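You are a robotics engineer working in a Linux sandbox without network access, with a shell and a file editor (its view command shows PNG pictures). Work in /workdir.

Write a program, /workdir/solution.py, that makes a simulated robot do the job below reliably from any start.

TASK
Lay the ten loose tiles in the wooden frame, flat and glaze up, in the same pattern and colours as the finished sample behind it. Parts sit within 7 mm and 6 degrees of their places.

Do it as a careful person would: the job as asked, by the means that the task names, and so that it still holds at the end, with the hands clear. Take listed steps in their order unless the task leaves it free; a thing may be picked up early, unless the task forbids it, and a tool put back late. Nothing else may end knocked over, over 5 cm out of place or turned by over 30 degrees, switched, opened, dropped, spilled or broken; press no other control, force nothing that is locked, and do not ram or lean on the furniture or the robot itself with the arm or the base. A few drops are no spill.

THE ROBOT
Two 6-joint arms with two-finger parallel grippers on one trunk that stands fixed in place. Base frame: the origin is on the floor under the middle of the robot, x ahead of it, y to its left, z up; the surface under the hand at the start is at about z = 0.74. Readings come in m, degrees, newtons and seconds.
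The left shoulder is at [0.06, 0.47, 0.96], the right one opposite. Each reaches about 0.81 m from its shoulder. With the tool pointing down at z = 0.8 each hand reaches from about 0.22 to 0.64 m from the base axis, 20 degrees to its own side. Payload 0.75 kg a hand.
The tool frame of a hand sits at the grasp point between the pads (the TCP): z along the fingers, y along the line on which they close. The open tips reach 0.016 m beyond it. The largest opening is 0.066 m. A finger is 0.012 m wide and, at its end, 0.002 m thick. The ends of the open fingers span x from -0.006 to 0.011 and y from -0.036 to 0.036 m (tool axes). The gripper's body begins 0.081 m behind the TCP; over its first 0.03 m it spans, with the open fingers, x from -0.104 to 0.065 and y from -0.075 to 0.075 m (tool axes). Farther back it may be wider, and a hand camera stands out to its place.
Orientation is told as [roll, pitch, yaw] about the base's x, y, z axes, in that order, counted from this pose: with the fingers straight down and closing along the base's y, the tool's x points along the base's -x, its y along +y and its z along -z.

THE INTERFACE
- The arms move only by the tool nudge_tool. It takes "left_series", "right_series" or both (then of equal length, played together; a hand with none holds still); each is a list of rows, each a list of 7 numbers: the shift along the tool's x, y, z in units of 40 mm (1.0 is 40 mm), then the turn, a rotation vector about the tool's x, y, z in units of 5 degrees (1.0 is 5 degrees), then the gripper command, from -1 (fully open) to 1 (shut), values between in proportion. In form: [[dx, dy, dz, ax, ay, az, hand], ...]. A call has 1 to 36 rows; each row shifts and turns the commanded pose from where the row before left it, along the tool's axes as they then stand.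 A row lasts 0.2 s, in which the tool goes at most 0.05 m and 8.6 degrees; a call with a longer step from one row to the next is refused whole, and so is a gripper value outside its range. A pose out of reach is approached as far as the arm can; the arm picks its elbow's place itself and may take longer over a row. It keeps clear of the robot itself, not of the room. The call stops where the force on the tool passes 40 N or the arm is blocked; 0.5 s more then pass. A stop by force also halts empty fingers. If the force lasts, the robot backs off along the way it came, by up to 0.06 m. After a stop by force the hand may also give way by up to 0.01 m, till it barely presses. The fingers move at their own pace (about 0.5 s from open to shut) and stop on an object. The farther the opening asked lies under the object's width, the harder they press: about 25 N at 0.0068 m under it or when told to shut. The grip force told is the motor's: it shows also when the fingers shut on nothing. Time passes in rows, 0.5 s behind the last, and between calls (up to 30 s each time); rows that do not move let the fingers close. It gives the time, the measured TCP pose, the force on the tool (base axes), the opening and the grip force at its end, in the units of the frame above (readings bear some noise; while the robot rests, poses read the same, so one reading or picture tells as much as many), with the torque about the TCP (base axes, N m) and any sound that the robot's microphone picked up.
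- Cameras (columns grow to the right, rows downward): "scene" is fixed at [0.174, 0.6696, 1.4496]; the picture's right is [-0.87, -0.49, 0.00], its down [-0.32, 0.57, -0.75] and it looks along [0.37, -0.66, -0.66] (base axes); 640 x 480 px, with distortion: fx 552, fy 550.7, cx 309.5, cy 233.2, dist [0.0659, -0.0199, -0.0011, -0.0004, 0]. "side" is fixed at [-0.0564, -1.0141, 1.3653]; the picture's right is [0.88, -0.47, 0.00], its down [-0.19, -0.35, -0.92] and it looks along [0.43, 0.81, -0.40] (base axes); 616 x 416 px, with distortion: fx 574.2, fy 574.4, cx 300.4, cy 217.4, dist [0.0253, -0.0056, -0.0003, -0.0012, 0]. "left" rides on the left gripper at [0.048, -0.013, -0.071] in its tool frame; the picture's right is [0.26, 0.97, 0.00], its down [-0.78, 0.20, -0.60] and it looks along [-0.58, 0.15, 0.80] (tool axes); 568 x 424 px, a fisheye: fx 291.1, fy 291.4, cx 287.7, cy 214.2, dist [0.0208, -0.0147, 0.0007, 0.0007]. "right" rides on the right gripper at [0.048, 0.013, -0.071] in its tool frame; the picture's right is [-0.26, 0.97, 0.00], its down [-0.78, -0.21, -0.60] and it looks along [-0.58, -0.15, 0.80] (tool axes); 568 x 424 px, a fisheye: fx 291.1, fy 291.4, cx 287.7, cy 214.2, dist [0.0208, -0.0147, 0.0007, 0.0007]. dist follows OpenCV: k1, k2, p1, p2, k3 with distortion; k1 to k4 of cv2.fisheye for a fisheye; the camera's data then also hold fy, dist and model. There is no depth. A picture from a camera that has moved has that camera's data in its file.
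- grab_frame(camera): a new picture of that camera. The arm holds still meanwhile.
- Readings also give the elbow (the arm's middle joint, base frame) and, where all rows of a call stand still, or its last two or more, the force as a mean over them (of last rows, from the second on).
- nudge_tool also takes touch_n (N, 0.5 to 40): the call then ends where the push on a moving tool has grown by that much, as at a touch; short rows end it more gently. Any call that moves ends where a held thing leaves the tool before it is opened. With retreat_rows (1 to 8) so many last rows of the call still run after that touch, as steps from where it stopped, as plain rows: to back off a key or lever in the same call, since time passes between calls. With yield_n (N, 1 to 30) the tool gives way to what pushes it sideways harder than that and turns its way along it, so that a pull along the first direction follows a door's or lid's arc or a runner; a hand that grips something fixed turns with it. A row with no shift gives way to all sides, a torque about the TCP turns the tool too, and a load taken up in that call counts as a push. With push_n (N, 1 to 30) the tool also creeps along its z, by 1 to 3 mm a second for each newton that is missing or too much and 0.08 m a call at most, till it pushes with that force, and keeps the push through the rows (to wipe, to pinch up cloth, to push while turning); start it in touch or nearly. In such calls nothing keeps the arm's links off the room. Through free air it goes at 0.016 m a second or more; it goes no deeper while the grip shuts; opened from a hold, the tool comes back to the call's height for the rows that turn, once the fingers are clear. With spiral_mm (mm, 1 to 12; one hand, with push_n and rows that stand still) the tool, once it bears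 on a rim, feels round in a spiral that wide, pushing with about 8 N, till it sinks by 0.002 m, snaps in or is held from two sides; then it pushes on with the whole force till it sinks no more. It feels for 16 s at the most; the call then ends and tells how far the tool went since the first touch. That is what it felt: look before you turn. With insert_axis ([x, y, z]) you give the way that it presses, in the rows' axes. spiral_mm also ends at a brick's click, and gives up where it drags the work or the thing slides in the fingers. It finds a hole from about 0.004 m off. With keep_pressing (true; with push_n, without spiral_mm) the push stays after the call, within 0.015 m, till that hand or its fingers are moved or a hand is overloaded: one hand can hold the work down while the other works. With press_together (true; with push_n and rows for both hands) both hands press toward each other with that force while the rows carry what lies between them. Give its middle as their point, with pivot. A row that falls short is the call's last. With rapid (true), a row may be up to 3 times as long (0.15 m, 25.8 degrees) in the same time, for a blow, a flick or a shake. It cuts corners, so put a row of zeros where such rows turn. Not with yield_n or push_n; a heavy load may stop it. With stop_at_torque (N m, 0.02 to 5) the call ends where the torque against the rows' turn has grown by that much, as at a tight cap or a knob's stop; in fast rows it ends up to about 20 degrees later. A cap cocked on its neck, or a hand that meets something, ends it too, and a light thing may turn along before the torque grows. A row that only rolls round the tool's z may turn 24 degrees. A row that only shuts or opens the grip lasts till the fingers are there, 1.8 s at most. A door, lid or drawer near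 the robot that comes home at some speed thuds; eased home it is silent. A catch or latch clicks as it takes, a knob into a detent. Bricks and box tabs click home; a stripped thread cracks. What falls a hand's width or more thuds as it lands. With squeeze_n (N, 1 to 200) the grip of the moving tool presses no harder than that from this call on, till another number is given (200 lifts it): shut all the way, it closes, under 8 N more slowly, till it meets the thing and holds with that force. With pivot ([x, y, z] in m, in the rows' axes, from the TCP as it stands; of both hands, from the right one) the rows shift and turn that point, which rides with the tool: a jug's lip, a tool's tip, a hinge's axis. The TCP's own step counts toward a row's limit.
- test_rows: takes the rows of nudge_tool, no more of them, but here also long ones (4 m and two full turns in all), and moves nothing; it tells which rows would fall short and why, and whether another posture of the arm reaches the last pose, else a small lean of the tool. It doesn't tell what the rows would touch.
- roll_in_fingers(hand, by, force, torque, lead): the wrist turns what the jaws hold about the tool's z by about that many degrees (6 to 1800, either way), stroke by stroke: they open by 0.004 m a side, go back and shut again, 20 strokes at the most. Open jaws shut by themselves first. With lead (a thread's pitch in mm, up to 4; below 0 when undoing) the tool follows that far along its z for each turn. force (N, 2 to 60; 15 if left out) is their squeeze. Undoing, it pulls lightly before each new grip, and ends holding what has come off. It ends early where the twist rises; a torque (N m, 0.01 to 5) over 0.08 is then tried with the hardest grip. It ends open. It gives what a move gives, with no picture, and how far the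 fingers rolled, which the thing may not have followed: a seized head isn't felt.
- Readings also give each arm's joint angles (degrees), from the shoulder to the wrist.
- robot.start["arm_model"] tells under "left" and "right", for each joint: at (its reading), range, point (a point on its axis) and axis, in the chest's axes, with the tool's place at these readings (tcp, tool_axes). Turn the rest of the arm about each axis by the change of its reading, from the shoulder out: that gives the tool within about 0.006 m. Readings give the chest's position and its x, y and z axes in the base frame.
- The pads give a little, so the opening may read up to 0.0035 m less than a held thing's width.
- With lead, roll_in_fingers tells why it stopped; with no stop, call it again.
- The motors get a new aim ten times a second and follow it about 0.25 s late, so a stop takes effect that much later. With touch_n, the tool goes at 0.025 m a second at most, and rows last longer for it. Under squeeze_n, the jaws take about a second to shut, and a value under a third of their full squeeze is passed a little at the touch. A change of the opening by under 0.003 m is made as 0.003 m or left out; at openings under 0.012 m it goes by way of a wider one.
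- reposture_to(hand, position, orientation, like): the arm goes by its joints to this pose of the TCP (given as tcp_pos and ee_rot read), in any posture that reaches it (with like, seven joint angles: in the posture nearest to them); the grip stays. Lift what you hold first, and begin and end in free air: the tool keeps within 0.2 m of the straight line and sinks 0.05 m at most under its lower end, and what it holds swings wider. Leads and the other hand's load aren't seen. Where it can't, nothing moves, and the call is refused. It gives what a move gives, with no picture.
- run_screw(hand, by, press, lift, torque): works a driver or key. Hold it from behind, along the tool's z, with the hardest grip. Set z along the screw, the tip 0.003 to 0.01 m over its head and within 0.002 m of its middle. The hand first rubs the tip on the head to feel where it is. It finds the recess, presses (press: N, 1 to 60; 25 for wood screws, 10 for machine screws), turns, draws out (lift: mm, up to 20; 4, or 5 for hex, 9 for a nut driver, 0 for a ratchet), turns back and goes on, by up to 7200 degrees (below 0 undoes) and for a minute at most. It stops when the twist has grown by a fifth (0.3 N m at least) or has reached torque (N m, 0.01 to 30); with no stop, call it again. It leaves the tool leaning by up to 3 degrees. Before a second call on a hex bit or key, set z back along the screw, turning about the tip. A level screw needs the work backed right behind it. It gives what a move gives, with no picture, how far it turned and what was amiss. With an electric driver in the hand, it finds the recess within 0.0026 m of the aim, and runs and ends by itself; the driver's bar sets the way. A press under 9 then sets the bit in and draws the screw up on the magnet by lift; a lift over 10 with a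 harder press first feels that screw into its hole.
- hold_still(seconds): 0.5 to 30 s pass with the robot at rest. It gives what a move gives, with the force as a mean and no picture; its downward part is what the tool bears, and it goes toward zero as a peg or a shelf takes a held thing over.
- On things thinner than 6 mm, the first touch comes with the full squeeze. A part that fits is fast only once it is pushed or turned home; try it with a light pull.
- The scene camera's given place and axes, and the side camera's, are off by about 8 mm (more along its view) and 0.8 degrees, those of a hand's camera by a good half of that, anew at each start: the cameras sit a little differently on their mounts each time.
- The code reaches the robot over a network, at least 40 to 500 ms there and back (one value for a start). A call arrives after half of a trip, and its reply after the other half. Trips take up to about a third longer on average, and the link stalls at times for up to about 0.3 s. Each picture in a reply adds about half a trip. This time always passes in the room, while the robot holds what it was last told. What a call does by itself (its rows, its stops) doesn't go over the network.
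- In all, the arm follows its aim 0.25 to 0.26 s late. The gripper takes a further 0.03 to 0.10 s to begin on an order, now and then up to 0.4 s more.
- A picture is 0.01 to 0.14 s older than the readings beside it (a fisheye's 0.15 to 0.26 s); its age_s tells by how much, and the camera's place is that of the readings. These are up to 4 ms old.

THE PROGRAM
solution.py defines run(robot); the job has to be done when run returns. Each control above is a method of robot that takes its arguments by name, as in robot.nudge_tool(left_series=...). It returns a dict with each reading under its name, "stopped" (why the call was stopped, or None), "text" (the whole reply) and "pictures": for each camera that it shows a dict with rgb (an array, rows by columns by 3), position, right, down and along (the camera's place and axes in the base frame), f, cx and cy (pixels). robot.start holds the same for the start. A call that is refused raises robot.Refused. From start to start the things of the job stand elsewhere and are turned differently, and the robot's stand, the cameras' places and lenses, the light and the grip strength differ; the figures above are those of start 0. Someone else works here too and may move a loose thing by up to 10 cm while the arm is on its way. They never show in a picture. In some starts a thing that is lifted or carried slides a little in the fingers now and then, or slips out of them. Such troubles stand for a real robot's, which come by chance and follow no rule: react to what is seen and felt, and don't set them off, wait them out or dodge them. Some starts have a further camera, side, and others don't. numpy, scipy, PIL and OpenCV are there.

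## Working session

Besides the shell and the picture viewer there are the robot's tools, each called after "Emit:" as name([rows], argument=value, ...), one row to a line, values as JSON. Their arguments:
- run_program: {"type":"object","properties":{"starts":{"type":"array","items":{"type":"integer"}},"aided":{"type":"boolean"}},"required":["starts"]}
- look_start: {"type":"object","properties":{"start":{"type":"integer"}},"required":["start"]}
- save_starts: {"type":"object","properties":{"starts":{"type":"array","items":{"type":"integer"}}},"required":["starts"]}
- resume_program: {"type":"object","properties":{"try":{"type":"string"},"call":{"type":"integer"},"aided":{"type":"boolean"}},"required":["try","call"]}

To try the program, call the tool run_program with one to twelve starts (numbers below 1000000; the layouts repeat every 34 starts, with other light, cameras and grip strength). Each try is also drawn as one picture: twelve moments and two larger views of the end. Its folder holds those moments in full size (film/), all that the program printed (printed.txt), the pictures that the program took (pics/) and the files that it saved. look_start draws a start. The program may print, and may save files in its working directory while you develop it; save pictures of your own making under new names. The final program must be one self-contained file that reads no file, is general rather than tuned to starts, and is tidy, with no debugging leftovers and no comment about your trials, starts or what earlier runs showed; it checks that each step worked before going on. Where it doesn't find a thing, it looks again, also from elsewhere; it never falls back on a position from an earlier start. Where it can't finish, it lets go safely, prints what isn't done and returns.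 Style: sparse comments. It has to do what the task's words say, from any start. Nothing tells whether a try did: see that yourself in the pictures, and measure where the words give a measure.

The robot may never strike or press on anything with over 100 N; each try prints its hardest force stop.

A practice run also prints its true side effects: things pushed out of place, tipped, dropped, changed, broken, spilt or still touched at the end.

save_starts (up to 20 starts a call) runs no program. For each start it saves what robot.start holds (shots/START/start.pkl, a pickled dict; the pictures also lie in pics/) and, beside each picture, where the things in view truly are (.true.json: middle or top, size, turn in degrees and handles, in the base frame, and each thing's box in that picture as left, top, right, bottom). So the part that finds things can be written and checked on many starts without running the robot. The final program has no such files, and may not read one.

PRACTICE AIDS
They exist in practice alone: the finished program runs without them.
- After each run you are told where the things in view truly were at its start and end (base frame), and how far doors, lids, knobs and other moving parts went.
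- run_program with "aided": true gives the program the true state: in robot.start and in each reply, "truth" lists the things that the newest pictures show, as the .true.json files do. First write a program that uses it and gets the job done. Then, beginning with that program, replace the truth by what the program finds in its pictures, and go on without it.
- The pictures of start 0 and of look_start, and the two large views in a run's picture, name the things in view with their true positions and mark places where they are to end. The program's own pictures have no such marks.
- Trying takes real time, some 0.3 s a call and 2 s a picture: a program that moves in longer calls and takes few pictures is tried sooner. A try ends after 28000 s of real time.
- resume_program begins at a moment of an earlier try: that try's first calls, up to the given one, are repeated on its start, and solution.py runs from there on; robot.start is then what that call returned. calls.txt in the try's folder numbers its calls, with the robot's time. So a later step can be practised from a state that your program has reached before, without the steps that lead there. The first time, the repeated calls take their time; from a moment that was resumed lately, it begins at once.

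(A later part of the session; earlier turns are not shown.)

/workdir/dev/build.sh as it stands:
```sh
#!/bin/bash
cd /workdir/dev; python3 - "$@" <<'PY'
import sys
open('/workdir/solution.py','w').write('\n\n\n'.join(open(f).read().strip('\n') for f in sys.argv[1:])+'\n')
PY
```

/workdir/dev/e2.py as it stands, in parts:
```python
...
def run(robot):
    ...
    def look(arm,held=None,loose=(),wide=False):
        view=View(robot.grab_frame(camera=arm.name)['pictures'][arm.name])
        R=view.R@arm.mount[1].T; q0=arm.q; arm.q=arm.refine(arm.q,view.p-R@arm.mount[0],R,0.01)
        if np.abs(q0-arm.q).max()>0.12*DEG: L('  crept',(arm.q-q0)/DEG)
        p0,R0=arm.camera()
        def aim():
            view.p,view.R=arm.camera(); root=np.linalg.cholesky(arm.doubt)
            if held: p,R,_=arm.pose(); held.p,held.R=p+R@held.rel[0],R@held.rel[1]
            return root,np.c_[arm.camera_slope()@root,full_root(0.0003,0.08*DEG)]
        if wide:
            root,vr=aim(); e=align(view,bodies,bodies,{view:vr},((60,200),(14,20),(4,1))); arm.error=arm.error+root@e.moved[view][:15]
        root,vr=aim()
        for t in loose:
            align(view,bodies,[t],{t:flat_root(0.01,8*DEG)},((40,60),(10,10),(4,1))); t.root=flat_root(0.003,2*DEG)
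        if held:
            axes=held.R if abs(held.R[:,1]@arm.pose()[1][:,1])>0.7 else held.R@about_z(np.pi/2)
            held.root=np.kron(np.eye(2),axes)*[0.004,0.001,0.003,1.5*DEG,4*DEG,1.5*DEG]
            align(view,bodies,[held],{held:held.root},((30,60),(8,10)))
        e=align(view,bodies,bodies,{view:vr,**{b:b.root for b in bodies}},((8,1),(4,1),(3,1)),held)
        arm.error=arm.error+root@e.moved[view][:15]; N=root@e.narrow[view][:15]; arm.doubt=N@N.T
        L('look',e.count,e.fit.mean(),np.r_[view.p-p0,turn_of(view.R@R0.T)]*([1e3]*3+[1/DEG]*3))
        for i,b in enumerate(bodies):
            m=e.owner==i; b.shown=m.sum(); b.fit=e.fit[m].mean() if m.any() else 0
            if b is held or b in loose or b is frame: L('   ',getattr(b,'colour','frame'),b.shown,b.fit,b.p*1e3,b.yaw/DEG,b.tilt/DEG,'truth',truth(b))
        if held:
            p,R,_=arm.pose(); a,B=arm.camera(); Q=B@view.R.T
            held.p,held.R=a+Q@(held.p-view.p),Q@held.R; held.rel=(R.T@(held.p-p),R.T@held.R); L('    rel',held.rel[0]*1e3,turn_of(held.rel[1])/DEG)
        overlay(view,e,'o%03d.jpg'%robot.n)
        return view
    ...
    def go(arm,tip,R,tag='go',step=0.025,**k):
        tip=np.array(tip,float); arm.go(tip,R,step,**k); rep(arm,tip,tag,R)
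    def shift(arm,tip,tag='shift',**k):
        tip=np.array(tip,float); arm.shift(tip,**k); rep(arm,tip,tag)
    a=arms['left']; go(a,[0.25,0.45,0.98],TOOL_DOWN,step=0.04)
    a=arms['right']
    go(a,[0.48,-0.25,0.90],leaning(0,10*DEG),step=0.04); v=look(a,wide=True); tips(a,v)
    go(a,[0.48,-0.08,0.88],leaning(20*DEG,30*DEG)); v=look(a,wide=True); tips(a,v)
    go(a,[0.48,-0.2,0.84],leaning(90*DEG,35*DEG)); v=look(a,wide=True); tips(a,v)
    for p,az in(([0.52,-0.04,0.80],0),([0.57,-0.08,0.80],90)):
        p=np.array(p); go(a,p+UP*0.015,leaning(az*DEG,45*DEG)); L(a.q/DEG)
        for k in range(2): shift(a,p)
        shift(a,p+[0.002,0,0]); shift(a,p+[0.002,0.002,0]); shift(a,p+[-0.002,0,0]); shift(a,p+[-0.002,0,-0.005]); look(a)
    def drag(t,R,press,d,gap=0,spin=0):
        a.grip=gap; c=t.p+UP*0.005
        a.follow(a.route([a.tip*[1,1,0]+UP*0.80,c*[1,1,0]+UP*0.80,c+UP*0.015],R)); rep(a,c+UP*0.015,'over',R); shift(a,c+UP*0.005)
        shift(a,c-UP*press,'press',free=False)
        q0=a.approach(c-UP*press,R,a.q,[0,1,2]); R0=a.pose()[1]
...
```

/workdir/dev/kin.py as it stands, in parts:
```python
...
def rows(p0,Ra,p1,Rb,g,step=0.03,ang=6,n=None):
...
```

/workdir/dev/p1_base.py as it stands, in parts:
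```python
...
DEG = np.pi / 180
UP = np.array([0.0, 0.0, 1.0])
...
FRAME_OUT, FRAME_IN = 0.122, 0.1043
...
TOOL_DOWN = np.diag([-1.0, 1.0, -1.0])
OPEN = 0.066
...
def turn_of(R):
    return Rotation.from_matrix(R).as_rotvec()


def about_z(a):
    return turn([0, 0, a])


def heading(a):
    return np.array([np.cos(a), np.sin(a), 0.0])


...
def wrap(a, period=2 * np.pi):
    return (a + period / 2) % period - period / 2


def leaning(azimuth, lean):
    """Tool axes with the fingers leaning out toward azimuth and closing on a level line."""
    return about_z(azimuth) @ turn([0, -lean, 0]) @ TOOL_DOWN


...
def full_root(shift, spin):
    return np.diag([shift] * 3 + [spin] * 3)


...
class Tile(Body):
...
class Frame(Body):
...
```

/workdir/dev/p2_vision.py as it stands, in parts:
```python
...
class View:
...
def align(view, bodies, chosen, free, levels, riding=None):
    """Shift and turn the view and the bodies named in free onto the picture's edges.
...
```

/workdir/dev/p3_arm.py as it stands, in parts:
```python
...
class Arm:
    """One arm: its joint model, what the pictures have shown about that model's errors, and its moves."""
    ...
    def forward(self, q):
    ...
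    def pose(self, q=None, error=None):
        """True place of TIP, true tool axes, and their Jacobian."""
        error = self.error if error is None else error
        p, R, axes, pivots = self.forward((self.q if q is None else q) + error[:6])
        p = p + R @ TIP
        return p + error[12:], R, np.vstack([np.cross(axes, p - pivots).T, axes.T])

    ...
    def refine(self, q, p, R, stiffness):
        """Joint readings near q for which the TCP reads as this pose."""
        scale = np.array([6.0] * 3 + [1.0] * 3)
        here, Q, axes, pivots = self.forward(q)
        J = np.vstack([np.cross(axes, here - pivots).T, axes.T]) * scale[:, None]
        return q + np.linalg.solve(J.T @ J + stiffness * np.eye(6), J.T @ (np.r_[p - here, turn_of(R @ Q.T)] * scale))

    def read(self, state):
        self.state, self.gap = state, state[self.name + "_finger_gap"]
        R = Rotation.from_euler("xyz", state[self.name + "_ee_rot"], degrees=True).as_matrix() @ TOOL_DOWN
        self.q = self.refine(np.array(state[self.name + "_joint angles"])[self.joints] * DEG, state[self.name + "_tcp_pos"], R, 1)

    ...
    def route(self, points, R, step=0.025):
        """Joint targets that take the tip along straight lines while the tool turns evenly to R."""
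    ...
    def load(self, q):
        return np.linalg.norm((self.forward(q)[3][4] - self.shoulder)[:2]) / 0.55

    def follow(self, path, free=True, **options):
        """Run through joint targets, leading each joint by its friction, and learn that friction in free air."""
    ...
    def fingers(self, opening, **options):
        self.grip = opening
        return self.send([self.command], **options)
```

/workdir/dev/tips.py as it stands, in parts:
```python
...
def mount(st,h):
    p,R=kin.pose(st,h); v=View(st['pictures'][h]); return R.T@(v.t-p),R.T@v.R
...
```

```bash
cd /workdir/runs/007_start0; cut -c1-210 log.txt
```

```text
[1 3s] go [250.0, 450.0, 980.0] err [-1.59, 0.12, -1.43] [-0.8, 0.02, -0.2] q-u [-0.74, 0.12, 0.25, 0.91, -0.12, -1.09] F [4.0, -0.5, 2.0]
[2 5s] go [480.0, -250.0, 900.0] err [-0.24, 0.3, 2.18] [0.38, 0.01, -0.32] q-u [0.01, -0.51, -0.27, 0.44, 0.22, 0.21] F [1.0, -0.9, 1.8]
[3 5s] look 349 0.76 [-3.43, -5.12, -2.2, -4.93, -2.29, 8.53]
[3 5s]     frame 112 0.73 [544.9, 10.2, 764.0] -0.04 0.0 truth ([0.545, 0.01, 0.761], -90.0, 0)
[3 5s] tips [2.73, -3.0, 2.35]
[4 8s] go [480.0, -80.0, 880.0] err [-1.28, -1.16, -1.69] [-0.14, 0.5, -0.23] q-u [-0.16, -0.44, 0.32, 0.52, 0.43, -0.18] F [-4.3, -5.0, 1.3]
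[5 8s]   crept [0.0, 0.17, -0.17, -0.01, 0.05, -0.04]
[5 8s] look 463 0.79 [-1.21, 1.9, -0.8, -0.08, 0.2, 0.01]
[5 8s]     frame 211 0.78 [545.0, 10.1, 764.0] -0.07 0.0 truth ([0.545, 0.01, 0.761], -90.0, 0)
[5 8s] tips [-0.03, 0.04, 0.19]
[6 13s] go [480.0, -200.0, 840.0] err [-0.99, 1.5, 0.63] [0.32, 0.47, -0.18] q-u [0.1, -0.37, -0.34, 0.25, 0.21, 0.37] F [-0.8, -0.8, 1.6]
[7 13s]   crept [0.11, 0.25, -0.32, -0.13, -0.04, 0.16]
[7 13s] look 537 0.79 [-0.79, -2.09, 0.24, 0.31, 0.26, 0.3]
[7 13s]     frame 339 0.8 [545.0, 10.3, 764.0] -0.0 0.0 truth ([0.545, 0.01, 0.761], -90.0, 0)
[7 13s] tips [0.11, -0.38, 0.0]
[8 18s] go [520.0, -40.0, 815.0] err [-0.15, 0.81, -2.21] [-0.17, 0.26, -0.01] q-u [-0.09, -0.03, -0.27, 0.59, 0.17, -0.56] F [-5.1, -7.7, 1.8]
[8 18s] [52.0, 49.3, 68.2, -47.3, 45.4, 91.0]
[9 20s] shift [520.0, -40.0, 800.0] err [-0.25, -0.71, 1.71]  q-u [0.12, -0.45, 0.35, 0.05, 0.05, -0.05] F [-3.1, -3.9, 2.0]
[10 21s] shift [520.0, -40.0, 800.0] err [0.1, -1.25, -1.33]  q-u [0.02, -0.36, 0.33, 0.17, -0.03, -0.06] F [-5.1, -6.8, 2.5]
[11 22s] shift [522.0, -40.0, 800.0] err [0.36, -0.49, -0.26]  q-u [0.0, -0.36, 0.17, 0.54, -0.04, -0.67] F [-5.2, -6.9, 1.9]
[12 23s] shift [522.0, -38.0, 800.0] err [1.64, -0.82, -0.88]  q-u [-0.3, -0.15, -0.04, 0.56, -0.04, -0.58] F [-5.1, -6.5, 1.5]
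[13 24s] shift [518.0, -40.0, 800.0] err [0.5, -0.61, -2.31]  q-u [-0.24, 1.7, -0.74, 0.54, 0.24, -0.36] F [6.9, 8.2, -3.7]
[14 25s] shift [518.0, -40.0, 795.0] err [0.73, 1.31, 0.43]  q-u [-0.19, -0.04, -0.35, 0.45, 0.27, -0.55] F [-3.8, -4.8, 1.5]
[15 25s]   crept [0.02, 0.16, -0.21, 0.04, 0.04, -0.09]
[15 25s] look 345 0.75 [0.05, 1.31, -0.01, 0.21, 0.05, 0.18]
[15 25s]     frame 228 0.76 [545.0, 10.0, 764.0] 0.03 0.0 truth ([0.545, 0.01, 0.761], -90.0, 0)
[16 29s] go [570.0, -80.0, 815.0] err [-1.37, 0.51, -2.16] [0.08, 0.52, -0.04] q-u [0.1, -0.08, 0.07, 0.42, -0.03, 0.01] F [-9.2, -4.4, 1.0]
[16 29s] [23.8, 56.8, 53.3, -126.2, -58.6, 98.2]
[17 31s] shift [570.0, -80.0, 800.0] err [-0.37, 0.72, 0.65]  q-u [0.19, -0.12, -0.11, 0.2, -0.18, 0.12] F [-8.1, -3.1, 1.4]
[18 32s] shift [570.0, -80.0, 800.0] err [-0.24, 0.75, 0.57]  q-u [0.22, -0.15, -0.17, 0.19, -0.19, 0.13] F [-7.1, -2.7, 1.4]
[19 33s] shift [572.0, -80.0, 800.0] err [-0.47, 0.76, -0.56]  q-u [0.25, 0.1, -0.48, 0.03, -0.5, 0.3] F [-10.3, -4.1, 0.8]
[20 34s] shift [572.0, -78.0, 800.0] err [0.59, -0.23, 0.0]  q-u [-0.09, 0.04, -0.36, 0.01, -0.45, 0.41] F [-10.0, -4.8, 1.9]
[21 35s] shift [568.0, -80.0, 800.0] err [0.83, -0.05, 0.36]  q-u [-0.12, 1.97, -0.98, -0.01, -0.45, 0.49] F [12.9, 4.5, -3.6]
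[22 36s] shift [568.0, -80.0, 795.0] err [0.18, -0.13, 1.63]  q-u [-0.11, -0.27, -0.1, -0.01, -0.34, 0.39] F [-8.1, -2.7, 1.5]
[23 36s]   crept [0.1, 0.37, -0.68, -0.29, -0.06, 0.35]
[23 36s] look 548 0.7 [0.38, -0.17, -0.11, 0.11, -0.04, -0.15]
[23 36s]     frame 481 0.7 [544.8, 10.1, 764.0] 0.18 0.0 truth ([0.545, 0.01, 0.761], -90.0, 0)
[24 41s] over [464.7, -226.4, 777.0] err [-3.76, -0.11, -0.74] [0.06, 0.58, -0.06] q-u [0.2, -0.41, -0.07, 0.49, 0.4, -0.1] F [-1.2, -1.1, 2.7]
[25 42s] shift [464.7, -226.4, 767.0] err [1.07, 1.14, 0.87]  q-u [0.18, -0.37, 0.26, 0.9, 0.39, -0.69] F [-5.0, -1.0, 2.2]
[26 43s] press [464.7, -226.4, 759.0] err [2.5, 1.92, 5.47]  q-u [0.24, -0.97, 0.26, 0.98, 0.17, -0.41] F [-7.7, -4.4, 10.7]
[27 45s] drag [444.7, -226.4, 759.0] err [5.59, -0.16, 5.73]  q-u [-0.48, 0.49, -0.52, 1.39, -0.13, -1.41] F [6.1, 1.2, -0.6]
[28 47s] lift [450.3, -226.5, 776.7] err [-1.45, 1.83, 0.27]  q-u [-0.16, 1.03, -0.5, 0.69, 0.29, -0.5] F [4.4, 1.7, -3.9]
[29 48s] up [450.3, -226.5, 799.7] err [-0.84, 0.94, 0.35] [0.28, 0.12, 0.18] q-u [-0.17, 0.96, -0.39, 1.27, 0.0, -1.18] F [4.2, 2.6, -2.8]
[30 48s]   crept [0.04, 0.18, -0.16, -0.14, 0.01, 0.16]
[30 48s] look 540 0.69 [-0.3, -0.94, 0.1, -0.15, -0.05, 0.2]
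[30 48s]     white 121 0.71 [458.7, -226.3, 757.0] -83.9 0.0 truth ([0.459, -0.225, 0.757], -84.0, 0)
[30 48s]     frame 188 0.77 [545.0, 10.4, 764.0] 0.06 0.0 truth ([0.545, 0.01, 0.761], -90.0, 0)
[31 49s] over [458.7, -226.3, 777.0] err [-4.01, -0.32, -1.68] [0.06, 0.71, 0.18] q-u [-0.13, -0.39, -0.02, 1.19, 0.51, -1.01] F [-2.8, -2.0, 3.0]
[32 51s] shift [458.7, -226.3, 767.0] err [1.71, 0.41, 0.95]  q-u [0.07, -0.36, 0.24, 1.4, 0.43, -1.21] F [-3.4, -2.0, 2.4]
[33 52s] press [458.7, -226.3, 755.0] err [6.22, 3.17, 9.47]  q-u [-0.21, -1.24, -0.13, 1.69, 0.22, -1.41] F [-7.1, -5.0, 14.2]
[34 54s] drag [478.7, -226.3, 755.0] err [0.21, 8.4, 9.16]  q-u [0.99, -1.3, -0.1, 1.0, 0.63, -0.39] F [-11.7, -4.5, 17.2]
[35 56s] lift [478.9, -217.9, 776.2] err [6.8, -5.23, 0.9]  q-u [0.16, 1.27, -0.7, 0.7, 0.32, -0.51] F [4.6, 2.0, -3.3]
[36 57s] up [478.9, -217.9, 799.2] err [-1.44, 0.87, -0.53] [0.18, 0.39, -0.15] q-u [-0.09, 1.29, -0.01, 0.76, 0.18, -0.3] F [-0.4, 0.2, -4.0]
[37 57s]   crept [0.05, 0.1, -0.16, -0.27, 0.04, 0.08]
[37 57s] look 587 0.7 [0.01, 0.28, -0.3, 0.19, 0.18, -0.25]
[37 57s]     white 116 0.83 [472.9, -221.0, 757.0] -84.78 0.0 truth ([0.473, -0.219, 0.757], -85.0, 0)
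[37 57s]     frame 229 0.7 [544.8, 10.3, 764.0] -0.08 0.0 truth ([0.545, 0.01, 0.761], -90.0, 0)
[38 58s] over [472.9, -221.0, 777.0] err [-0.77, 1.03, 1.18] [0.2, 0.14, 0.16] q-u [-0.09, -0.34, -0.57, 0.77, 0.44, -0.63] F [0.1, -0.4, 2.5]
[39 60s] shift [472.9, -221.0, 767.0] err [-1.37, -0.25, -0.91]  q-u [0.2, -0.36, 0.39, 1.08, 0.1, -0.81] F [-3.9, -1.4, 2.7]
[40 61s] press [472.9, -221.0, 755.0] err [4.36, 2.46, 8.88]  q-u [0.2, -1.22, -0.11, 0.71, 0.34, -0.29] F [-10.2, -3.8, 13.6]
[41 63s] drag [472.9, -201.0, 755.0] err [11.44, -8.54, 9.0]  q-u [-1.58, -1.22, -0.03, 0.5, 0.33, -0.4] F [-6.4, -8.1, 13.4]
[42 64s] lift [484.4, -209.5, 776.0] err [-6.59, 12.78, 0.74]  q-u [0.1, 1.18, -0.54, 0.28, 0.31, -0.11] F [5.8, 2.5, -2.9]
[43 65s] up [484.4, -209.5, 799.0] err [-1.83, -0.12, -0.31] [-0.03, 0.28, 0.21] q-u [0.17, 1.1, 0.3, 0.69, 0.19, -0.68] F [-0.3, 0.5, -5.1]
[44 65s]   crept [0.02, 0.18, -0.17, -0.11, 0.0, 0.07]
[44 65s] look 600 0.69 [0.16, -0.08, 0.3, -0.08, -0.06, 0.14]
[44 65s]     white 114 0.81 [478.6, -214.6, 757.0] -84.87 0.0 truth ([0.479, -0.213, 0.757], -85.0, 0)
[44 65s]     frame 244 0.68 [544.9, 10.3, 764.0] -0.12 0.0 truth ([0.545, 0.01, 0.761], -90.0, 0)
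[45 67s] over [478.6, -214.6, 777.0] err [-0.7, 2.06, 0.6] [0.3, 0.14, -0.19] q-u [0.07, -0.39, -0.46, 0.54, 0.26, 0.05] F [1.0, 0.7, 2.3]
[46 68s] shift [478.6, -214.6, 767.0] err [-0.38, -0.35, 0.55]  q-u [0.17, -0.51, 0.33, 0.93, 0.3, -0.67] F [-4.1, -2.7, 2.0]
[47 69s] press [478.6, -214.6, 757.0] err [2.99, 1.33, 7.12]  q-u [0.09, -1.28, 0.29, 1.33, 0.19, -1.05] F [-8.7, -5.0, 13.6]
[48 72s] drag [478.6, -234.6, 757.0] err [1.05, 8.83, 7.51]  q-u [0.91, -1.07, -0.07, 1.13, 0.02, -0.44] F [-3.7, 0.3, 8.5]
[49 73s] lift [479.7, -225.8, 776.5] err [2.25, -6.35, -0.17]  q-u [0.14, 1.04, -0.4, 0.56, 0.31, -0.41] F [5.4, 2.6, -2.6]
[50 75s] up [479.7, -225.8, 799.5] err [-0.6, 0.05, 0.67] [0.17, -0.04, 0.01] q-u [-0.11, 0.89, -0.19, 0.74, -0.14, -0.6] F [4.9, 2.1, -4.3]
[51 75s]   crept [0.03, 0.17, -0.17, -0.1, 0.03, 0.06]
[51 75s] look 549 0.7 [0.08, -0.07, 0.03, 0.04, -0.01, -0.05]
[51 75s]     white 122 0.75 [478.9, -216.9, 757.0] -83.12 0.0 truth ([0.479, -0.215, 0.757], -83.0, 0)
[51 75s]     frame 213 0.71 [544.9, 10.4, 764.0] -0.17 0.0 truth ([0.545, 0.01, 0.761], -90.0, 0)
[52 78s] hover [482.8, -248.6, 772.0] err [-1.08, 1.43, -0.82] [0.17, 0.01, -0.06] q-u [0.27, -0.35, 0.52, 0.56, -0.21, -0.31] F [-5.6, -0.2, 3.1]
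[53 78s]   crept [0.2, 0.18, -0.35, -0.1, -0.12, 0.26]
[53 78s] look 464 0.69 [-0.47, -1.08, 0.04, -0.27, -0.03, 0.17]
[53 78s]     white 88 0.71 [478.8, -215.2, 757.0] -83.09 0.0 truth ([0.479, -0.215, 0.757], -83.0, 0)
[53 78s]     frame 191 0.77 [545.0, 10.7, 764.0] -0.17 0.0 truth ([0.545, 0.01, 0.761], -90.0, 0)
[54 80s] shift [482.6, -246.9, 761.0] err [0.61, -0.12, 0.7]  q-u [0.3, -0.17, 0.16, 0.59, 0.18, -0.18] F [-4.8, -1.2, 2.7]
[55 81s] shift [482.6, -246.9, 757.0] err [0.87, -0.23, 0.32]  q-u [0.27, -0.21, 0.12, 0.51, 0.17, -0.18] F [-6.2, -0.5, 3.2]
[56 83s] shut 0.05 [483.7, -247.1, 757.0]
[57 83s]   crept [0.18, 0.22, -0.33, -0.05, -0.15, 0.23]
[57 83s] look 397 0.75 [0.03, -0.32, 0.14, 0.07, -0.02, 0.02]
[57 83s]     white 79 0.71 [480.2, -214.8, 757.3] -81.98 0.35 truth ([0.481, -0.215, 0.757], -82.0, 0)
[57 83s]     frame 161 0.85 [545.1, 10.8, 764.0] -0.19 0.0 truth ([0.545, 0.01, 0.761], -90.0, 0)
[57 83s]     rel [-22.93, 0.61, 21.85] [-165.5, 2.1, 68.7]
[58 84s] lift [482.6, -246.9, 802.0] err [0.23, -1.68, -0.4] [-0.03, 0.31, -0.19] q-u [0.21, 1.47, -0.55, 0.22, 0.16, -0.0] F [7.0, 1.7, -5.0]
[59 84s]   crept [0.2, 0.18, -0.27, -0.01, -0.16, 0.18]
[59 84s] look 334 0.69 [-0.11, 0.06, -0.0, 0.03, 0.03, 0.01]
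[59 84s]     white 76 0.6 [479.5, -215.4, 801.9] -82.24 0.77 truth ([0.48, -0.216, 0.801], -83.0, 1)
[59 84s]     frame 85 0.76 [545.1, 10.9, 764.0] -0.16 0.0 truth ([0.545, 0.01, 0.761], -90.0, 0)
[59 84s]     rel [-23.13, 0.45, 22.0] [-165.7, 2.2, 68.8]
[60 88s] carry [515.0, -20.0, 800.0] err [-0.19, -1.04, -2.1] [-0.57, 0.19, 0.02] q-u [-0.11, -0.05, -0.07, 0.34, -0.19, -0.54] F [-4.5, -7.7, 0.9]
[61 88s]   crept [-0.01, 0.13, -0.18, 0.1, -0.01, -0.08]
[61 88s] look 320 0.76 [-0.81, 0.97, -1.08, 0.01, 0.16, 0.16]
[61 88s]     white 54 0.5 [545.1, -19.3, 796.3] -177.67 1.2 truth ([0.544, -0.018, 0.797], -179.0, 2)
[61 88s]     frame 147 0.85 [545.1, 10.3, 764.0] -0.1 0.0 truth ([0.545, 0.01, 0.761], -90.0, 0)
[61 88s]     rel [-22.13, 0.17, 21.57] [166.4, -3.6, -68.1]
[61 88s] [53.7, 53.6, 62.9, 133.5, -48.0, -89.3]
[62 90s] lower [515.0, -20.0, 785.0] err [-1.0, -2.15, -0.61] [-0.61, 0.42, -0.34] q-u [0.15, -0.04, -0.85, 0.97, -0.83, -0.96] F [-1.3, -0.9, 0.7]
[63 91s] shift [515.0, -20.0, 773.0] err [0.48, 0.1, -0.69]  q-u [-0.2, -0.26, 0.53, 0.37, -0.03, -0.14] F [-5.5, -6.3, 2.2]
[64 91s]   crept [-0.01, 0.18, -0.29, 0.07, -0.07, -0.15]
[64 91s] look 290 0.73 [0.12, 0.28, 0.01, -0.0, -0.01, -0.02]
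[64 91s]     white 53 0.86 [547.6, -19.2, 772.1] -178.11 1.17 truth ([0.546, -0.018, 0.773], -180.0, 2)
[64 91s]     frame 151 0.71 [545.1, 10.1, 764.0] -0.03 0.0 truth ([0.545, 0.01, 0.761], -90.0, 0)
[64 91s]     rel [-22.51, 0.1, 22.14] [166.5, -3.4, -67.9]
[66 94s] up [515.0, -20.0, 810.0] err [0.1, -0.76, 2.44] [-0.03, -0.06, -0.09] q-u [-0.21, 1.38, -0.22, 0.19, -0.03, -0.14] F [6.7, 9.0, -3.2]
[67 94s]   crept [-0.01, 0.18, -0.24, 0.1, -0.02, -0.16]
[67 94s] look 452 0.83 [0.08, 0.11, 0.36, 0.03, 0.0, -0.06]
[67 94s]     white 66 0.97 [545.6, -18.6, 769.0] -179.7 0.0 truth ([0.546, -0.018, 0.769], -180.0, 0)
[67 94s]     frame 263 0.82 [545.0, 10.1, 764.0] 0.04 0.0 truth ([0.545, 0.01, 0.761], -90.0, 0)
[68 96s] over [545.6, -18.6, 789.0] err [0.85, -1.32, -0.19] [-0.08, -0.01, -0.41] q-u [0.07, -0.39, -0.42, -0.1, -0.38, 0.39] F [-0.3, 1.4, 1.5]
[69 97s] shift [545.6, -18.6, 779.0] err [-0.35, 1.97, -0.25]  q-u [-0.14, -0.19, -0.18, 0.81, -0.39, -0.6] F [-5.5, -6.8, 1.4]
[70 99s] press [545.6, -18.6, 769.0] err [1.01, 2.63, 7.11]  q-u [0.19, -0.87, 0.17, 0.28, -0.01, -0.44] F [-4.3, -4.2, 6.3]
[71 101s] drag [570.6, -18.6, 769.0] err [-3.8, 8.5, 7.18]  q-u [0.81, -0.78, -0.1, 0.31, 0.12, -0.41] F [-7.1, -5.9, 7.7]
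[72 102s] lift [566.8, -10.1, 788.2] err [5.91, -8.33, -0.53]  q-u [-0.01, 1.72, -0.79, 0.98, -0.47, -0.84] F [8.0, 9.1, -5.4]
[73 104s] up [566.8, -10.1, 811.2] err [-1.51, -0.25, -1.95] [-0.27, 0.35, 0.22] q-u [-0.11, 1.77, 0.05, 0.61, 0.01, -0.59] F [1.6, 3.6, -4.2]
[74 104s]   crept [-0.03, 0.19, -0.33, 0.22, -0.16, -0.23]
[74 104s] look 406 0.77 [0.04, 0.01, -0.57, -0.11, 0.01, 0.06]
[74 104s]     white 55 0.97 [564.8, -12.6, 769.0] 179.99 0.0 truth ([0.565, -0.012, 0.769], 180.0, 0)
[74 104s]     frame 274 0.75 [544.9, 10.0, 764.0] -0.0 0.0 truth ([0.545, 0.01, 0.761], -90.0, 0)
[75 105s] over [564.8, -12.6, 789.0] err [-0.94, 0.14, -0.4] [0.04, 0.25, -0.06] q-u [-0.11, -0.26, -0.59, 0.73, -0.22, -0.45] F [1.2, 1.2, 2.1]
[76 106s] shift [564.8, -12.6, 779.0] err [0.32, -1.56, -1.33]  q-u [0.03, -0.25, 0.28, 0.65, -0.14, -0.44] F [-5.8, -6.8, 2.1]
[77 108s] press [564.8, -12.6, 769.0] err [3.64, 1.23, 6.48]  q-u [-0.2, -0.35, -0.64, 0.22, -0.62, -0.12] F [-7.0, -8.8, 6.4]
[78 110s] drag [564.8, -42.6, 769.0] err [-0.86, 7.14, 6.8]  q-u [0.48, 1.23, -0.64, 0.3, -0.04, -0.24] F [7.3, 8.6, -2.6]
[79 112s] lift [563.9, -35.5, 787.8] err [3.49, -3.9, -0.22]  q-u [0.07, 1.84, -0.86, 0.45, -0.48, -0.42] F [7.7, 7.8, -4.9]
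[80 112s] up [563.9, -35.5, 810.8] err [-0.6, -2.22, -0.42] [-0.23, 0.24, -0.11] q-u [-0.24, 1.54, -0.34, 0.56, -0.24, -0.24] F [8.2, 7.9, -3.2]
[81 112s]   crept [0.0, 0.2, -0.3, 0.1, -0.14, -0.13]
[81 112s] look 408 0.78 [-0.12, 0.33, 0.32, 0.05, 0.04, -0.07]
[81 112s]     white 55 0.94 [565.8, -22.0, 769.0] -178.78 0.0 truth ([0.566, -0.021, 0.769], -179.0, 0)
[81 112s]     frame 274 0.76 [544.9, 9.9, 764.0] 0.03 0.0 truth ([0.545, 0.01, 0.761], -90.0, 0)
[82 114s] over [565.8, -22.0, 789.0] err [-0.16, -0.56, -0.63] [-0.19, 0.13, -0.1] q-u [-0.19, -0.28, 0.12, 0.51, -0.13, -0.41] F [-6.8, -6.6, 1.1]
[83 115s] shift [565.8, -22.0, 779.0] err [-0.19, -1.11, 0.58]  q-u [-0.21, -0.58, 0.67, 0.01, 0.08, 0.2] F [-3.8, -5.1, 2.9]
[84 116s] press [565.8, -22.0, 769.0] err [2.69, 3.06, 6.92]  q-u [-0.14, -0.64, -0.4, 0.23, -0.2, -0.1] F [-4.0, -4.6, 6.1]
[85 119s] drag [600.8, -22.0, 769.0] err [-3.24, 9.26, 6.97]  q-u [0.79, -0.72, -0.15, 0.4, -0.13, -0.28] F [-8.0, -6.5, 7.2]
[86 121s] lift [597.5, -12.7, 788.0] err [5.89, -7.67, -1.41]  q-u [-0.05, 1.68, -0.3, 0.69, -0.03, -0.4] F [10.3, 10.8, -3.2]
[87 122s] up [597.5, -12.7, 811.0] err [0.92, 0.41, 4.29] [0.06, -0.1, -0.03] q-u [-0.17, 1.56, -0.18, 0.43, -0.36, -0.42] F [-1.3, -1.0, -2.3]
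[88 122s]   crept [-0.01, 0.35, -0.78, 0.22, -0.35, -0.26]
[88 122s] look 351 0.8 [-0.33, -0.41, -2.33, -0.18, 0.16, 0.04]
[88 122s]     white 50 0.98 [596.1, -12.8, 769.0] -179.77 0.0 truth ([0.596, -0.012, 0.769], -180.0, 0)
[88 122s]     frame 252 0.78 [544.9, 9.8, 764.0] 0.02 0.0 truth ([0.545, 0.01, 0.761], -90.0, 0)
[89 122s] look 348 0.8 [-0.01, 0.29, 2.07, 0.18, -0.15, -0.0]
[89 122s]     frame 249 0.79 [544.2, 9.5, 764.0] 0.12 0.0 truth ([0.545, 0.01, 0.761], -90.0, 0)
```

```bash
cd /workdir/dev; cat > chk3.py <<'E'
import pickle
exec(open('p1_base.py').read()); exec(open('p2_vision.py').read()); exec(open('p3_arm.py').read())
np.set_printoptions(precision=2,suppress=True,linewidth=200)
start,log,steps=pickle.load(open('/workdir/runs/005_start0/log.pkl','rb'))
class Rb: pass
Rb.start=start
arms={n:Arm(Rb,n) for n in('left','right')}
for cam,rep,grab in [('right',start,start)]+log:
    if cam!='right': continue
    a=arms[cam]; told=np.array(rep[cam+'_joint angles'])[a.joints]*DEG
    p,R=a.forward(told)[:2]; Rr=Rotation.from_euler("xyz", rep[cam + "_ee_rot"], degrees=True).as_matrix() @ TOOL_DOWN
    v=View(grab['pictures'][cam]); pr=np.array(rep[cam+'_tcp_pos'])
    print(told/DEG,'fk-tcp',(p-pr)*1e3,turn_of(R@Rr.T)/DEG,'mount',Rr.T@(v.p-pr)*1e3,turn_of(Rr.T@v.R@a.mount[1].T)/DEG)
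print({k:v for k,v in grab['pictures'][grab['pictures'].__iter__().__next__()].items() if k!='rgb'})
E
python3 chk3.py
```

```text
[51.3 13.2 74.3  0.3 93.2 51. ] fk-tcp [ 0.49 -0.15  0.3 ] [ 0.04 -0.07 -0.03] mount [ 47.51  13.54 -71.72] [-0.   -0.   -0.01]
[27.1 20.8 94.  -8.  52.4 31.5] fk-tcp [0.16 0.16 0.5 ] [ 0.01 -0.03 -0.  ] mount [ 47.35  13.94 -71.15] [ 0.02  0.06 -0.02]
[ 29.5  32.4  89.5 -19.2  38.   42.8] fk-tcp [0.26 0.08 0.53] [ 0.02 -0.03 -0.08] mount [ 47.41  13.8  -71.34] [ 0.03 -0.06 -0.04]
[ 16.4  35.4  92.3 -18.8  24.5  32.1] fk-tcp [-0.11 -0.09 -0.65] [-0.02  0.09 -0.04] mount [ 47.72  14.15 -70.89] [ 0.05  0.09 -0.01]
[ 17.7  30.4 101.2  -3.9  39.5  20.7] fk-tcp [-0.05 -0.24 -0.05] [-0.01  0.07 -0.06] mount [ 47.9   13.69 -71.49] [-0.01  0.09  0.01]
[ 20.4  25.2 108.9  34.7  22.7 -54. ] fk-tcp [ 0.16 -0.04 -0.08] [ 0.01  0.04 -0.05] mount [ 47.03  13.35 -70.75] [ 0.02  0.1  -0.02]
[  17.2   32.4  101.2   43.    45.5 -103.5] fk-tcp [-0.09  0.13 -0.08] [-0.    0.05 -0.09] mount [ 46.99  12.66 -70.76] [ 0.06  0.14 -0.04]
[  11.3   45.2   80.2   48.9   57.  -107.6] fk-tcp [0.07 0.05 0.47] [0.05 0.06 0.04] mount [ 46.64  12.26 -70.94] [-0.03  0.08 -0.05]
[ 21.5  33.6  89.1  38.9  36.2 -66.2] fk-tcp [-0.08  0.11  0.43] [ 0.02 -0.07 -0.01] mount [ 46.82  13.27 -70.83] [ 0.09  0.05 -0.03]
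[42.6 29.9 84.6  2.1 36.6 -3.7] fk-tcp [-0.41  0.41  0.01] [ 0.02  0.05 -0.02] mount [ 46.61  13.5  -70.98] [ 0.05  0.05 -0.02]
[41.8 38.9 81.3  7.  20.6 -9.2] fk-tcp [-0.2  -0.04 -0.02] [ 0.04 -0.02  0.08] mount [ 46.95  12.96 -70.85] [-0.04  0.02 -0.02]
[45.8 45.6 74.7 -0.9 24.8  1.5] fk-tcp [ 0.31 -0.17 -0.08] [-0.01 -0.07  0.07] mount [ 47.02  12.98 -70.8 ] [ 0.01  0.04 -0.11]
[ 49.1  52.5  65.3 -44.9  43.   77.6] fk-tcp [ 0.35  0.06 -0.08] [ 0.03 -0.03 -0.04] mount [ 47.65  13.95 -71.02] [ 0.05  0.01 -0.02]
[ 57.9  53.   58.  -36.8  54.6  75.6] fk-tcp [0.41 0.05 0.62] [ 0.03 -0.06 -0.06] mount [ 47.71  14.01 -71.03] [-0.02  0.    0.  ]
[ 34.6  51.3  67.7  47.2  46.3 -84.3] fk-tcp [-0.21  0.65  0.64] [ 0.07  0.03 -0.01] mount [ 46.52  12.46 -70.61] [ 0.    0.09 -0.01]
[ 41.4  46.5  67.8  29.5  50.  -64.9] fk-tcp [0.14 0.33 0.35] [ 0.01 -0.04  0.08] mount [ 46.91  12.18 -70.96] [ 0.    0.15 -0.08]
[40.7 47.  76.3 -3.3  9.3  3.8] fk-tcp [-0.06  0.02  0.14] [-0.03  0.04  0.04] mount [ 46.92  13.37 -70.72] [ 0.    0.09 -0.12]
[ 48.4  24.2  86.5 -15.7  48.5  36.4] fk-tcp [ 0.44 -0.05  0.41] [-0.01 -0.01  0.03] mount [ 46.99  13.69 -71.13] [-0.01  0.03 -0.07]
{'position': array([0.17, 0.67, 1.45]), 'right': array([-0.87, -0.49,  0.  ]), 'down': array([-0.32,  0.57, -0.75]), 'along': array([ 0.37, -0.66, -0.66]), 'f': 552.0, 'cx': 309.5, 'cy': 233.2, 'fy': 550.7, 'dist': array([ 0.07, -0.02, -0.  , -0.  ,  0.  ]), 'model': 'radial', 'age_s': 0.093}
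```

```bash
cd /workdir/dev; python3 - <<'E'
s=open('e2.py').read()
s=s.replace("""        R=view.R@arm.mount[1].T; q0=arm.q; arm.q=arm.refine(arm.q,view.p-R@arm.mount[0],R,0.01)
        if np.abs(q0-arm.q).max()>0.12*DEG: L('  crept',(arm.q-q0)/DEG)
""","")
s=s[:s.index("    for p,az in(([0.52")]
s+='''    rows=[]
    def push(t,way,dist,az,lean,depth=0.005,also=()):
        a.grip=0; R=leaning(az*DEG,lean*DEG); d=heading(way)
        ext=np.abs(t.R.T@d)@t.half; face=t.p-d*ext+UP*(0.005-depth); c=face-d*0.014
        hi=t.p[2]+0.04
        a.follow(a.route([a.tip*[1,1,0]+UP*hi,c*[1,1,0]+UP*hi,c+UP*0.014],R)); rep(a,c+UP*0.014,'over',R); shift(a,c)
        goal=face+d*dist; shift(a,goal,'push',free=False,step=0.004); p,Q,_=a.pose()
        a.follow(a.route([p-d*0.006,p-d*0.006+UP*0.035],R,0.008)); t.p=t.p+d*max(dist,0)*0.8; look(a,loose=[t,*also])
        face2=t.p-d*(np.abs(t.R.T@d)@t.half)
        L('PUSH rel',wrap(way-az*DEG)/DEG,'lean',lean,'q5',a.q[4]/DEG,'moved',(face2-face)@d*1e3,'offset',(face2-p)@d*1e3,'depth',(t.p[2]+0.005-p[2])*1e3,'lag',(goal-p)*1e3)
        rows.append((p,Q,d,t.p.copy(),t.R.copy(),face)); pickle.dump(rows,open('push.pkl','wb'))
    t=tiles[5]
    for az,lean in((0,45),(45,45),(90,45),(0,30),(45,30),(90,30)):
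        for k in(np.pi,0): push(t,wrap(t.yaw+np.pi/2+k),0.006 if az<90 else 0.009,az,lean)
    az=t.yaw+np.pi; R=leaning(az,45*DEG); a.grip=OPEN; c=t.p-heading(az)*0.032
    a.follow(a.route([a.tip*[1,1,0]+UP*0.80,c+UP*0.03,c+UP*0.015],R)); rep(a,c+UP*0.015,'hover',R); look(a,loose=[t]); c=t.p-heading(az)*0.032+UP*0.001
    shift(a,c+UP*0.004); shift(a,c); a.fingers(0); p,Q,_=a.pose(); L('shut',a.gap,p*1e3); t.rel=(Q.T@(t.p-p),Q.T@t.R); look(a,held=t)
    go(a,c+UP*0.045,R,'lift',0.012); look(a,held=t)
    R=leaning(0,45*DEG); c=np.array([0.555,-0.062,0.80]); go(a,c,R,'carry'); look(a,held=t); L(a.q/DEG)
    go(a,c-UP*0.013,R,'lower',0.008); shift(a,c-UP*0.023); look(a,held=t)
    a.fingers(0.057); go(a,c+UP*0.01,R,'up',0.012); t.p[2]=0.769; t.R=about_z(t.yaw); look(a,loose=[t])
    for over in(0.001,0.004,0.009):
        gap=t.p[1]-0.025-(frame.p[1]-FRAME_IN); push(t,-np.pi/2,gap+over-0.003,40,45,also=[frame])
    for over in(0.001,0.004,0.009):
        gap=frame.p[0]+FRAME_IN-t.p[0]-0.051; push(t,0,gap+over-0.005,25,40,also=[frame])
    robot.grab_frame(camera='scene')
'''
open('e3.py','w').write(s)
E
./build.sh p1_base.py p2_vision.py p3_arm.py e3.py
```

```text
(no output)
```

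Emit:
run_program(starts=[0], aided=true)

```text
start 0: the program ran to its end; ended at 180 s after 114 calls; force stops 0; side effects: none; picture: runs/008_start0/film.png
truly, at the start (base frame, m): oblong tile middle [0.465, 0.245, 0.757], turned -87.0 degrees; square tile middle [0.5, 0.36, 0.757], turned -85.0 degrees; oblong tile middle [0.55, -0.225, 0.757], turned -92.0 degrees; oblong tile middle [0.635, 0.245, 0.757], turned -93.0 degrees; oblong tile middle [0.635, -0.225, 0.757], turned -88.0 degrees; oblong tile middle [0.465, -0.225, 0.757], turned -86.0 degrees; oblong tile middle [0.563, 0.227, 0.757], turned -85.0 degrees; square tile middle [0.61, 0.362, 0.757], turned 53.0 degrees; square tile middle [0.595, -0.34, 0.757], turned -87.0 degrees; square tile middle [0.495, -0.317, 0.757], turned 95.0 degrees; wooden frame middle [0.545, 0.01, 0.761], turned -90.0 degrees; tile kit board middle [0.555, 0.01, 0.746], turned -90.0 degrees
truly, at the end (base frame, m): oblong tile middle [0.465, 0.245, 0.757], turned -87.0 degrees; square tile middle [0.5, 0.36, 0.757], turned -85.0 degrees; oblong tile middle [0.554, -0.224, 0.757], turned -92.0 degrees; oblong tile middle [0.635, 0.245, 0.757], turned -93.0 degrees; oblong tile middle [0.635, -0.225, 0.757], turned -88.0 degrees; oblong tile middle [0.602, -0.063, 0.769], turned 178.0 degrees; oblong tile middle [0.563, 0.227, 0.757], turned -85.0 degrees; square tile middle [0.61, 0.362, 0.757], turned 53.0 degrees; square tile middle [0.595, -0.34, 0.757], turned -87.0 degrees; square tile middle [0.495, -0.317, 0.757], turned 95.0 degrees; wooden frame middle [0.549, 0.012, 0.761], turned -89.0 degrees; tile kit board middle [0.555, 0.01, 0.746], turned -90.0 degrees; finished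 sample middle [0.825, 0.01, 0.868], turned -90.0 degrees
```

```bash
cd /workdir/runs/008_start0; grep -E "PUSH|STOP|SOUND|tips|shut| rel " log.txt| cut -c1-200; tail -48 log.txt | grep -E "frame|white|push" | cut -c1-200
```

```text
[3 5s] tips [2.74, -2.99, 2.14]
[5 8s] tips [-0.12, 0.07, 0.25]
[7 13s] tips [0.01, -0.21, 0.03]
[12 23s] PUSH rel -175.91 lean 45 q5 -27.0 moved 7.52 offset 4.21 depth 3.57 lag [-2.74, 0.49, -1.43]
[17 31s] PUSH rel 3.49 lean 45 q5 -31.19 moved 8.51 offset 2.25 depth 3.24 lag [-0.18, -1.29, -1.76]
[22 41s] PUSH rel 137.42 lean 45 q5 -17.99 moved 5.34 offset 2.72 depth 2.5 lag [-3.37, -0.42, -2.5]
[27 49s] PUSH rel -42.95 lean 45 q5 -20.42 moved 6.53 offset -0.06 depth 4.56 lag [-0.55, -1.2, -0.44]
[32 58s] PUSH rel 86.71 lean 45 q5 -53.88 moved 6.69 offset 0.12 depth 1.88 lag [-2.42, 0.31, -3.12]
[37 65s] PUSH rel -94.55 lean 45 q5 -48.58 moved 11.34 offset 4.27 depth 4.22 lag [1.67, -3.38, -0.78]
[42 76s] PUSH rel 175.76 lean 30 q5 26.38 moved 5.65 offset 2.44 depth 2.32 lag [-2.71, 1.23, -2.68]
[47 84s] PUSH rel -3.97 lean 30 q5 25.41 moved 14.82 offset 10.19 depth 6.74 lag [1.32, -0.84, 1.74]
[52 94s] PUSH rel 131.22 lean 30 q5 21.08 moved 5.29 offset 2.72 depth 3.31 lag [-3.4, 0.62, -1.69]
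[57 102s] PUSH rel -48.94 lean 30 q5 13.99 moved 10.03 offset 5.39 depth 6.43 lag [1.27, -1.26, 1.43]
[62 109s] PUSH rel 83.01 lean 30 q5 52.02 moved 6.4 offset 2.5 depth 3.82 lag [-4.8, 2.67, -1.18]
[67 117s] PUSH rel -97.12 lean 30 q5 44.87 moved 8.93 offset 2.44 depth 5.7 lag [2.39, -1.1, 0.7]
[72 123s] shut 0.05 [493.0, -256.6, 759.2]
[73 123s]     rel [-19.61, -0.3, 22.67] [-165.6, 0.7, 67.9]
[75 125s]     rel [-20.69, -0.23, 23.67] [-165.2, 1.0, 68.8]
[77 129s]     rel [-19.57, -0.11, 23.03] [-165.5, 1.1, 68.2]
[80 132s]     rel [-19.25, -0.19, 22.44] [-165.7, 1.3, 68.5]
[88 144s] PUSH rel -130.0 lean 45 q5 17.58 moved 3.58 offset 2.1 depth 2.25 lag [1.02, -2.71, -2.75]
[93 151s] PUSH rel -130.0 lean 45 q5 17.4 moved 3.22 offset 2.38 depth 1.28 lag [0.43, -3.7, -3.72]
[98 158s] PUSH rel -130.0 lean 45 q5 16.9 moved 0.35 offset 1.6 depth -0.01 lag [2.56, -7.61, -5.01]
[103 166s] PUSH rel -25.0 lean 40 q5 21.89 moved 12.34 offset 3.81 depth 2.56 lag [2.16, -3.94, -2.44]
[108 173s] PUSH rel -25.0 lean 40 q5 21.5 moved 2.63 offset 4.54 depth 4.58 lag [3.17, -3.95, -0.42]
[113 180s] PUSH rel -25.0 lean 40 q5 22.5 moved 3.26 offset 3.98 depth 3.93 lag [5.66, -5.25, -1.07]
[80 132s]     frame 116 0.85 [545.2, 10.4, 764.0] -0.07 0.0 truth ([0.545, 0.01, 0.761], -90.0, 0)
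[83 134s]     white 66 0.97 [584.8, -63.0, 769.0] -179.86 0.0 truth ([0.585, -0.063, 0.769], -180.0, 0)
[83 134s]     frame 224 0.79 [544.9, 10.1, 764.0] 0.04 0.0 truth ([0.545, 0.01, 0.761], -90.0, 0)
[86 142s] push [584.8, -42.0, 769.0] err [-1.02, 2.71, 2.75]  q-u [0.4, 1.59, -0.32, 0.94, -0.11, -0.53] F [9.3, 7.0, -4.4]
[88 144s]     white 46 0.99 [584.1, -66.7, 769.0] -179.71 0.0 truth ([0.585, -0.065, 0.769], -180.0, 0)
[88 144s]     frame 247 0.8 [544.0, 9.1, 764.0] -0.13 0.0 truth ([0.545, 0.01, 0.761], -90.0, 0)
[91 149s] push [584.1, -46.0, 769.0] err [-0.43, 3.7, 3.72]  q-u [0.42, 1.6, -0.64, 1.24, 0.28, -1.32] F [8.2, 7.6, -3.5]
[93 151s]     white 56 0.99 [584.1, -69.9, 769.0] -179.74 0.0 truth ([0.584, -0.068, 0.769], -180.0, 0)
[93 151s]     frame 238 0.82 [544.6, 9.1, 764.0] -0.11 0.0 truth ([0.545, 0.01, 0.761], -90.0, 0)
[96 156s] push [584.1, -51.0, 769.0] err [-2.56, 7.61, 5.01]  q-u [0.75, 1.57, -0.84, 1.56, 0.22, -1.11] F [8.7, 8.0, -3.9]
[98 158s]     white 55 0.99 [583.1, -70.1, 769.0] 179.91 0.0 truth ([0.583, -0.069, 0.769], 180.0, 0)
[98 158s]     frame 226 0.81 [544.5, 9.2, 764.0] -0.16 0.0 truth ([0.545, 0.01, 0.761], -90.0, 0)
[101 164s] push [542.8, -70.1, 769.0] err [-2.16, 3.94, 2.44]  q-u [0.49, -0.52, 0.16, 0.8, 0.21, -0.84] F [-5.6, -4.2, 3.8]
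[103 166s]     white 54 0.93 [596.1, -68.9, 769.0] 178.55 0.0 truth ([0.596, -0.068, 0.769], 179.0, 0)
[103 166s]     frame 199 0.71 [545.0, 9.2, 764.0] -0.04 0.0 truth ([0.545, 0.01, 0.761], -90.0, 0)
[106 171s] push [545.7, -68.9, 769.0] err [-3.17, 3.95, 0.42]  q-u [0.6, -0.33, 0.02, 1.1, 0.47, -0.8] F [-9.8, -8.0, 7.0]
[108 173s]     white 53 0.97 [598.7, -66.9, 769.0] 178.42 0.0 truth ([0.599, -0.066, 0.769], 178.0, 0)
[108 173s]     frame 200 0.71 [546.4, 10.0, 764.0] 0.25 0.0 truth ([0.547, 0.011, 0.761], -90.0, 0)
[111 178s] push [552.0, -66.9, 769.0] err [-5.66, 5.25, 1.07]  q-u [0.94, -0.55, 0.4, 0.09, 0.28, 0.18] F [-11.8, -7.9, 7.0]
[113 180s]     white 46 0.95 [602.0, -64.3, 769.0] 178.43 0.0 truth ([0.602, -0.063, 0.769], 178.0, 0)
[113 180s]     frame 192 0.71 [548.9, 11.1, 764.0] 0.68 0.0 truth ([0.549, 0.012, 0.761], -89.0, 0)
```

```bash
cd /workdir/dev; cat > lib.py <<'E'
import pickle,json,time,os,sys
for f in('p1_base.py','p2_vision.py','p3_arm.py','p4_find.py'):
    if os.path.exists('/workdir/dev/'+f): exec(compile(open('/workdir/dev/'+f).read(),f,'exec'))
from dbg import overlay
np.set_printoptions(precision=2,suppress=True,linewidth=200)
COLS=['green','blue','white','white','green','white','green','yellow','blue','yellow']
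def load(s): return pickle.load(open('/workdir/shots/%d/start.pkl'%s,'rb'))
def true_world(s):
    best=None
    for c in('scene','side','left','right'):
        f='/workdir/shots/%d/pics/000_%s.true.json'%(s,c)
        if not os.path.exists(f): continue
        T=json.load(open(f))['things']; t=[x for x in T if x['name'] in('oblong tile','square tile')]; fr=[x for x in T if x['name']=='wooden frame']
        if len(t)==10 and fr: return [Tile(x['centre'],x['yaw']*DEG,c,1+(x['size'][0]>0.07)) for x,c in zip(t,COLS)],Frame(fr[0]['centre'],0)
    return None
E
cat > smp.py <<'E'
from lib import *
print([s for s in range(40) if true_world(s) is None])
tiles,frame=true_world(0); bodies=tiles+[frame]
v=View(load(0)['pictures']['scene']); e=align(v,bodies,bodies,{v:full_root(0.01,DEG)},((20,40),(5,1),(3,1))); print(e.fit.mean())
im=cv2.resize(v.rgb[40:260,80:300].astype(np.uint8),None,fx=4,fy=4,interpolation=cv2.INTER_CUBIC); cv2.imwrite('/workdir/view/a.png',im[:,:,::-1])
pickle.dump((v.p,v.R),open('/tmp/v0.pkl','wb'))
E
python3 smp.py
```

```text
[8, 24]
0.8241859799435352
```

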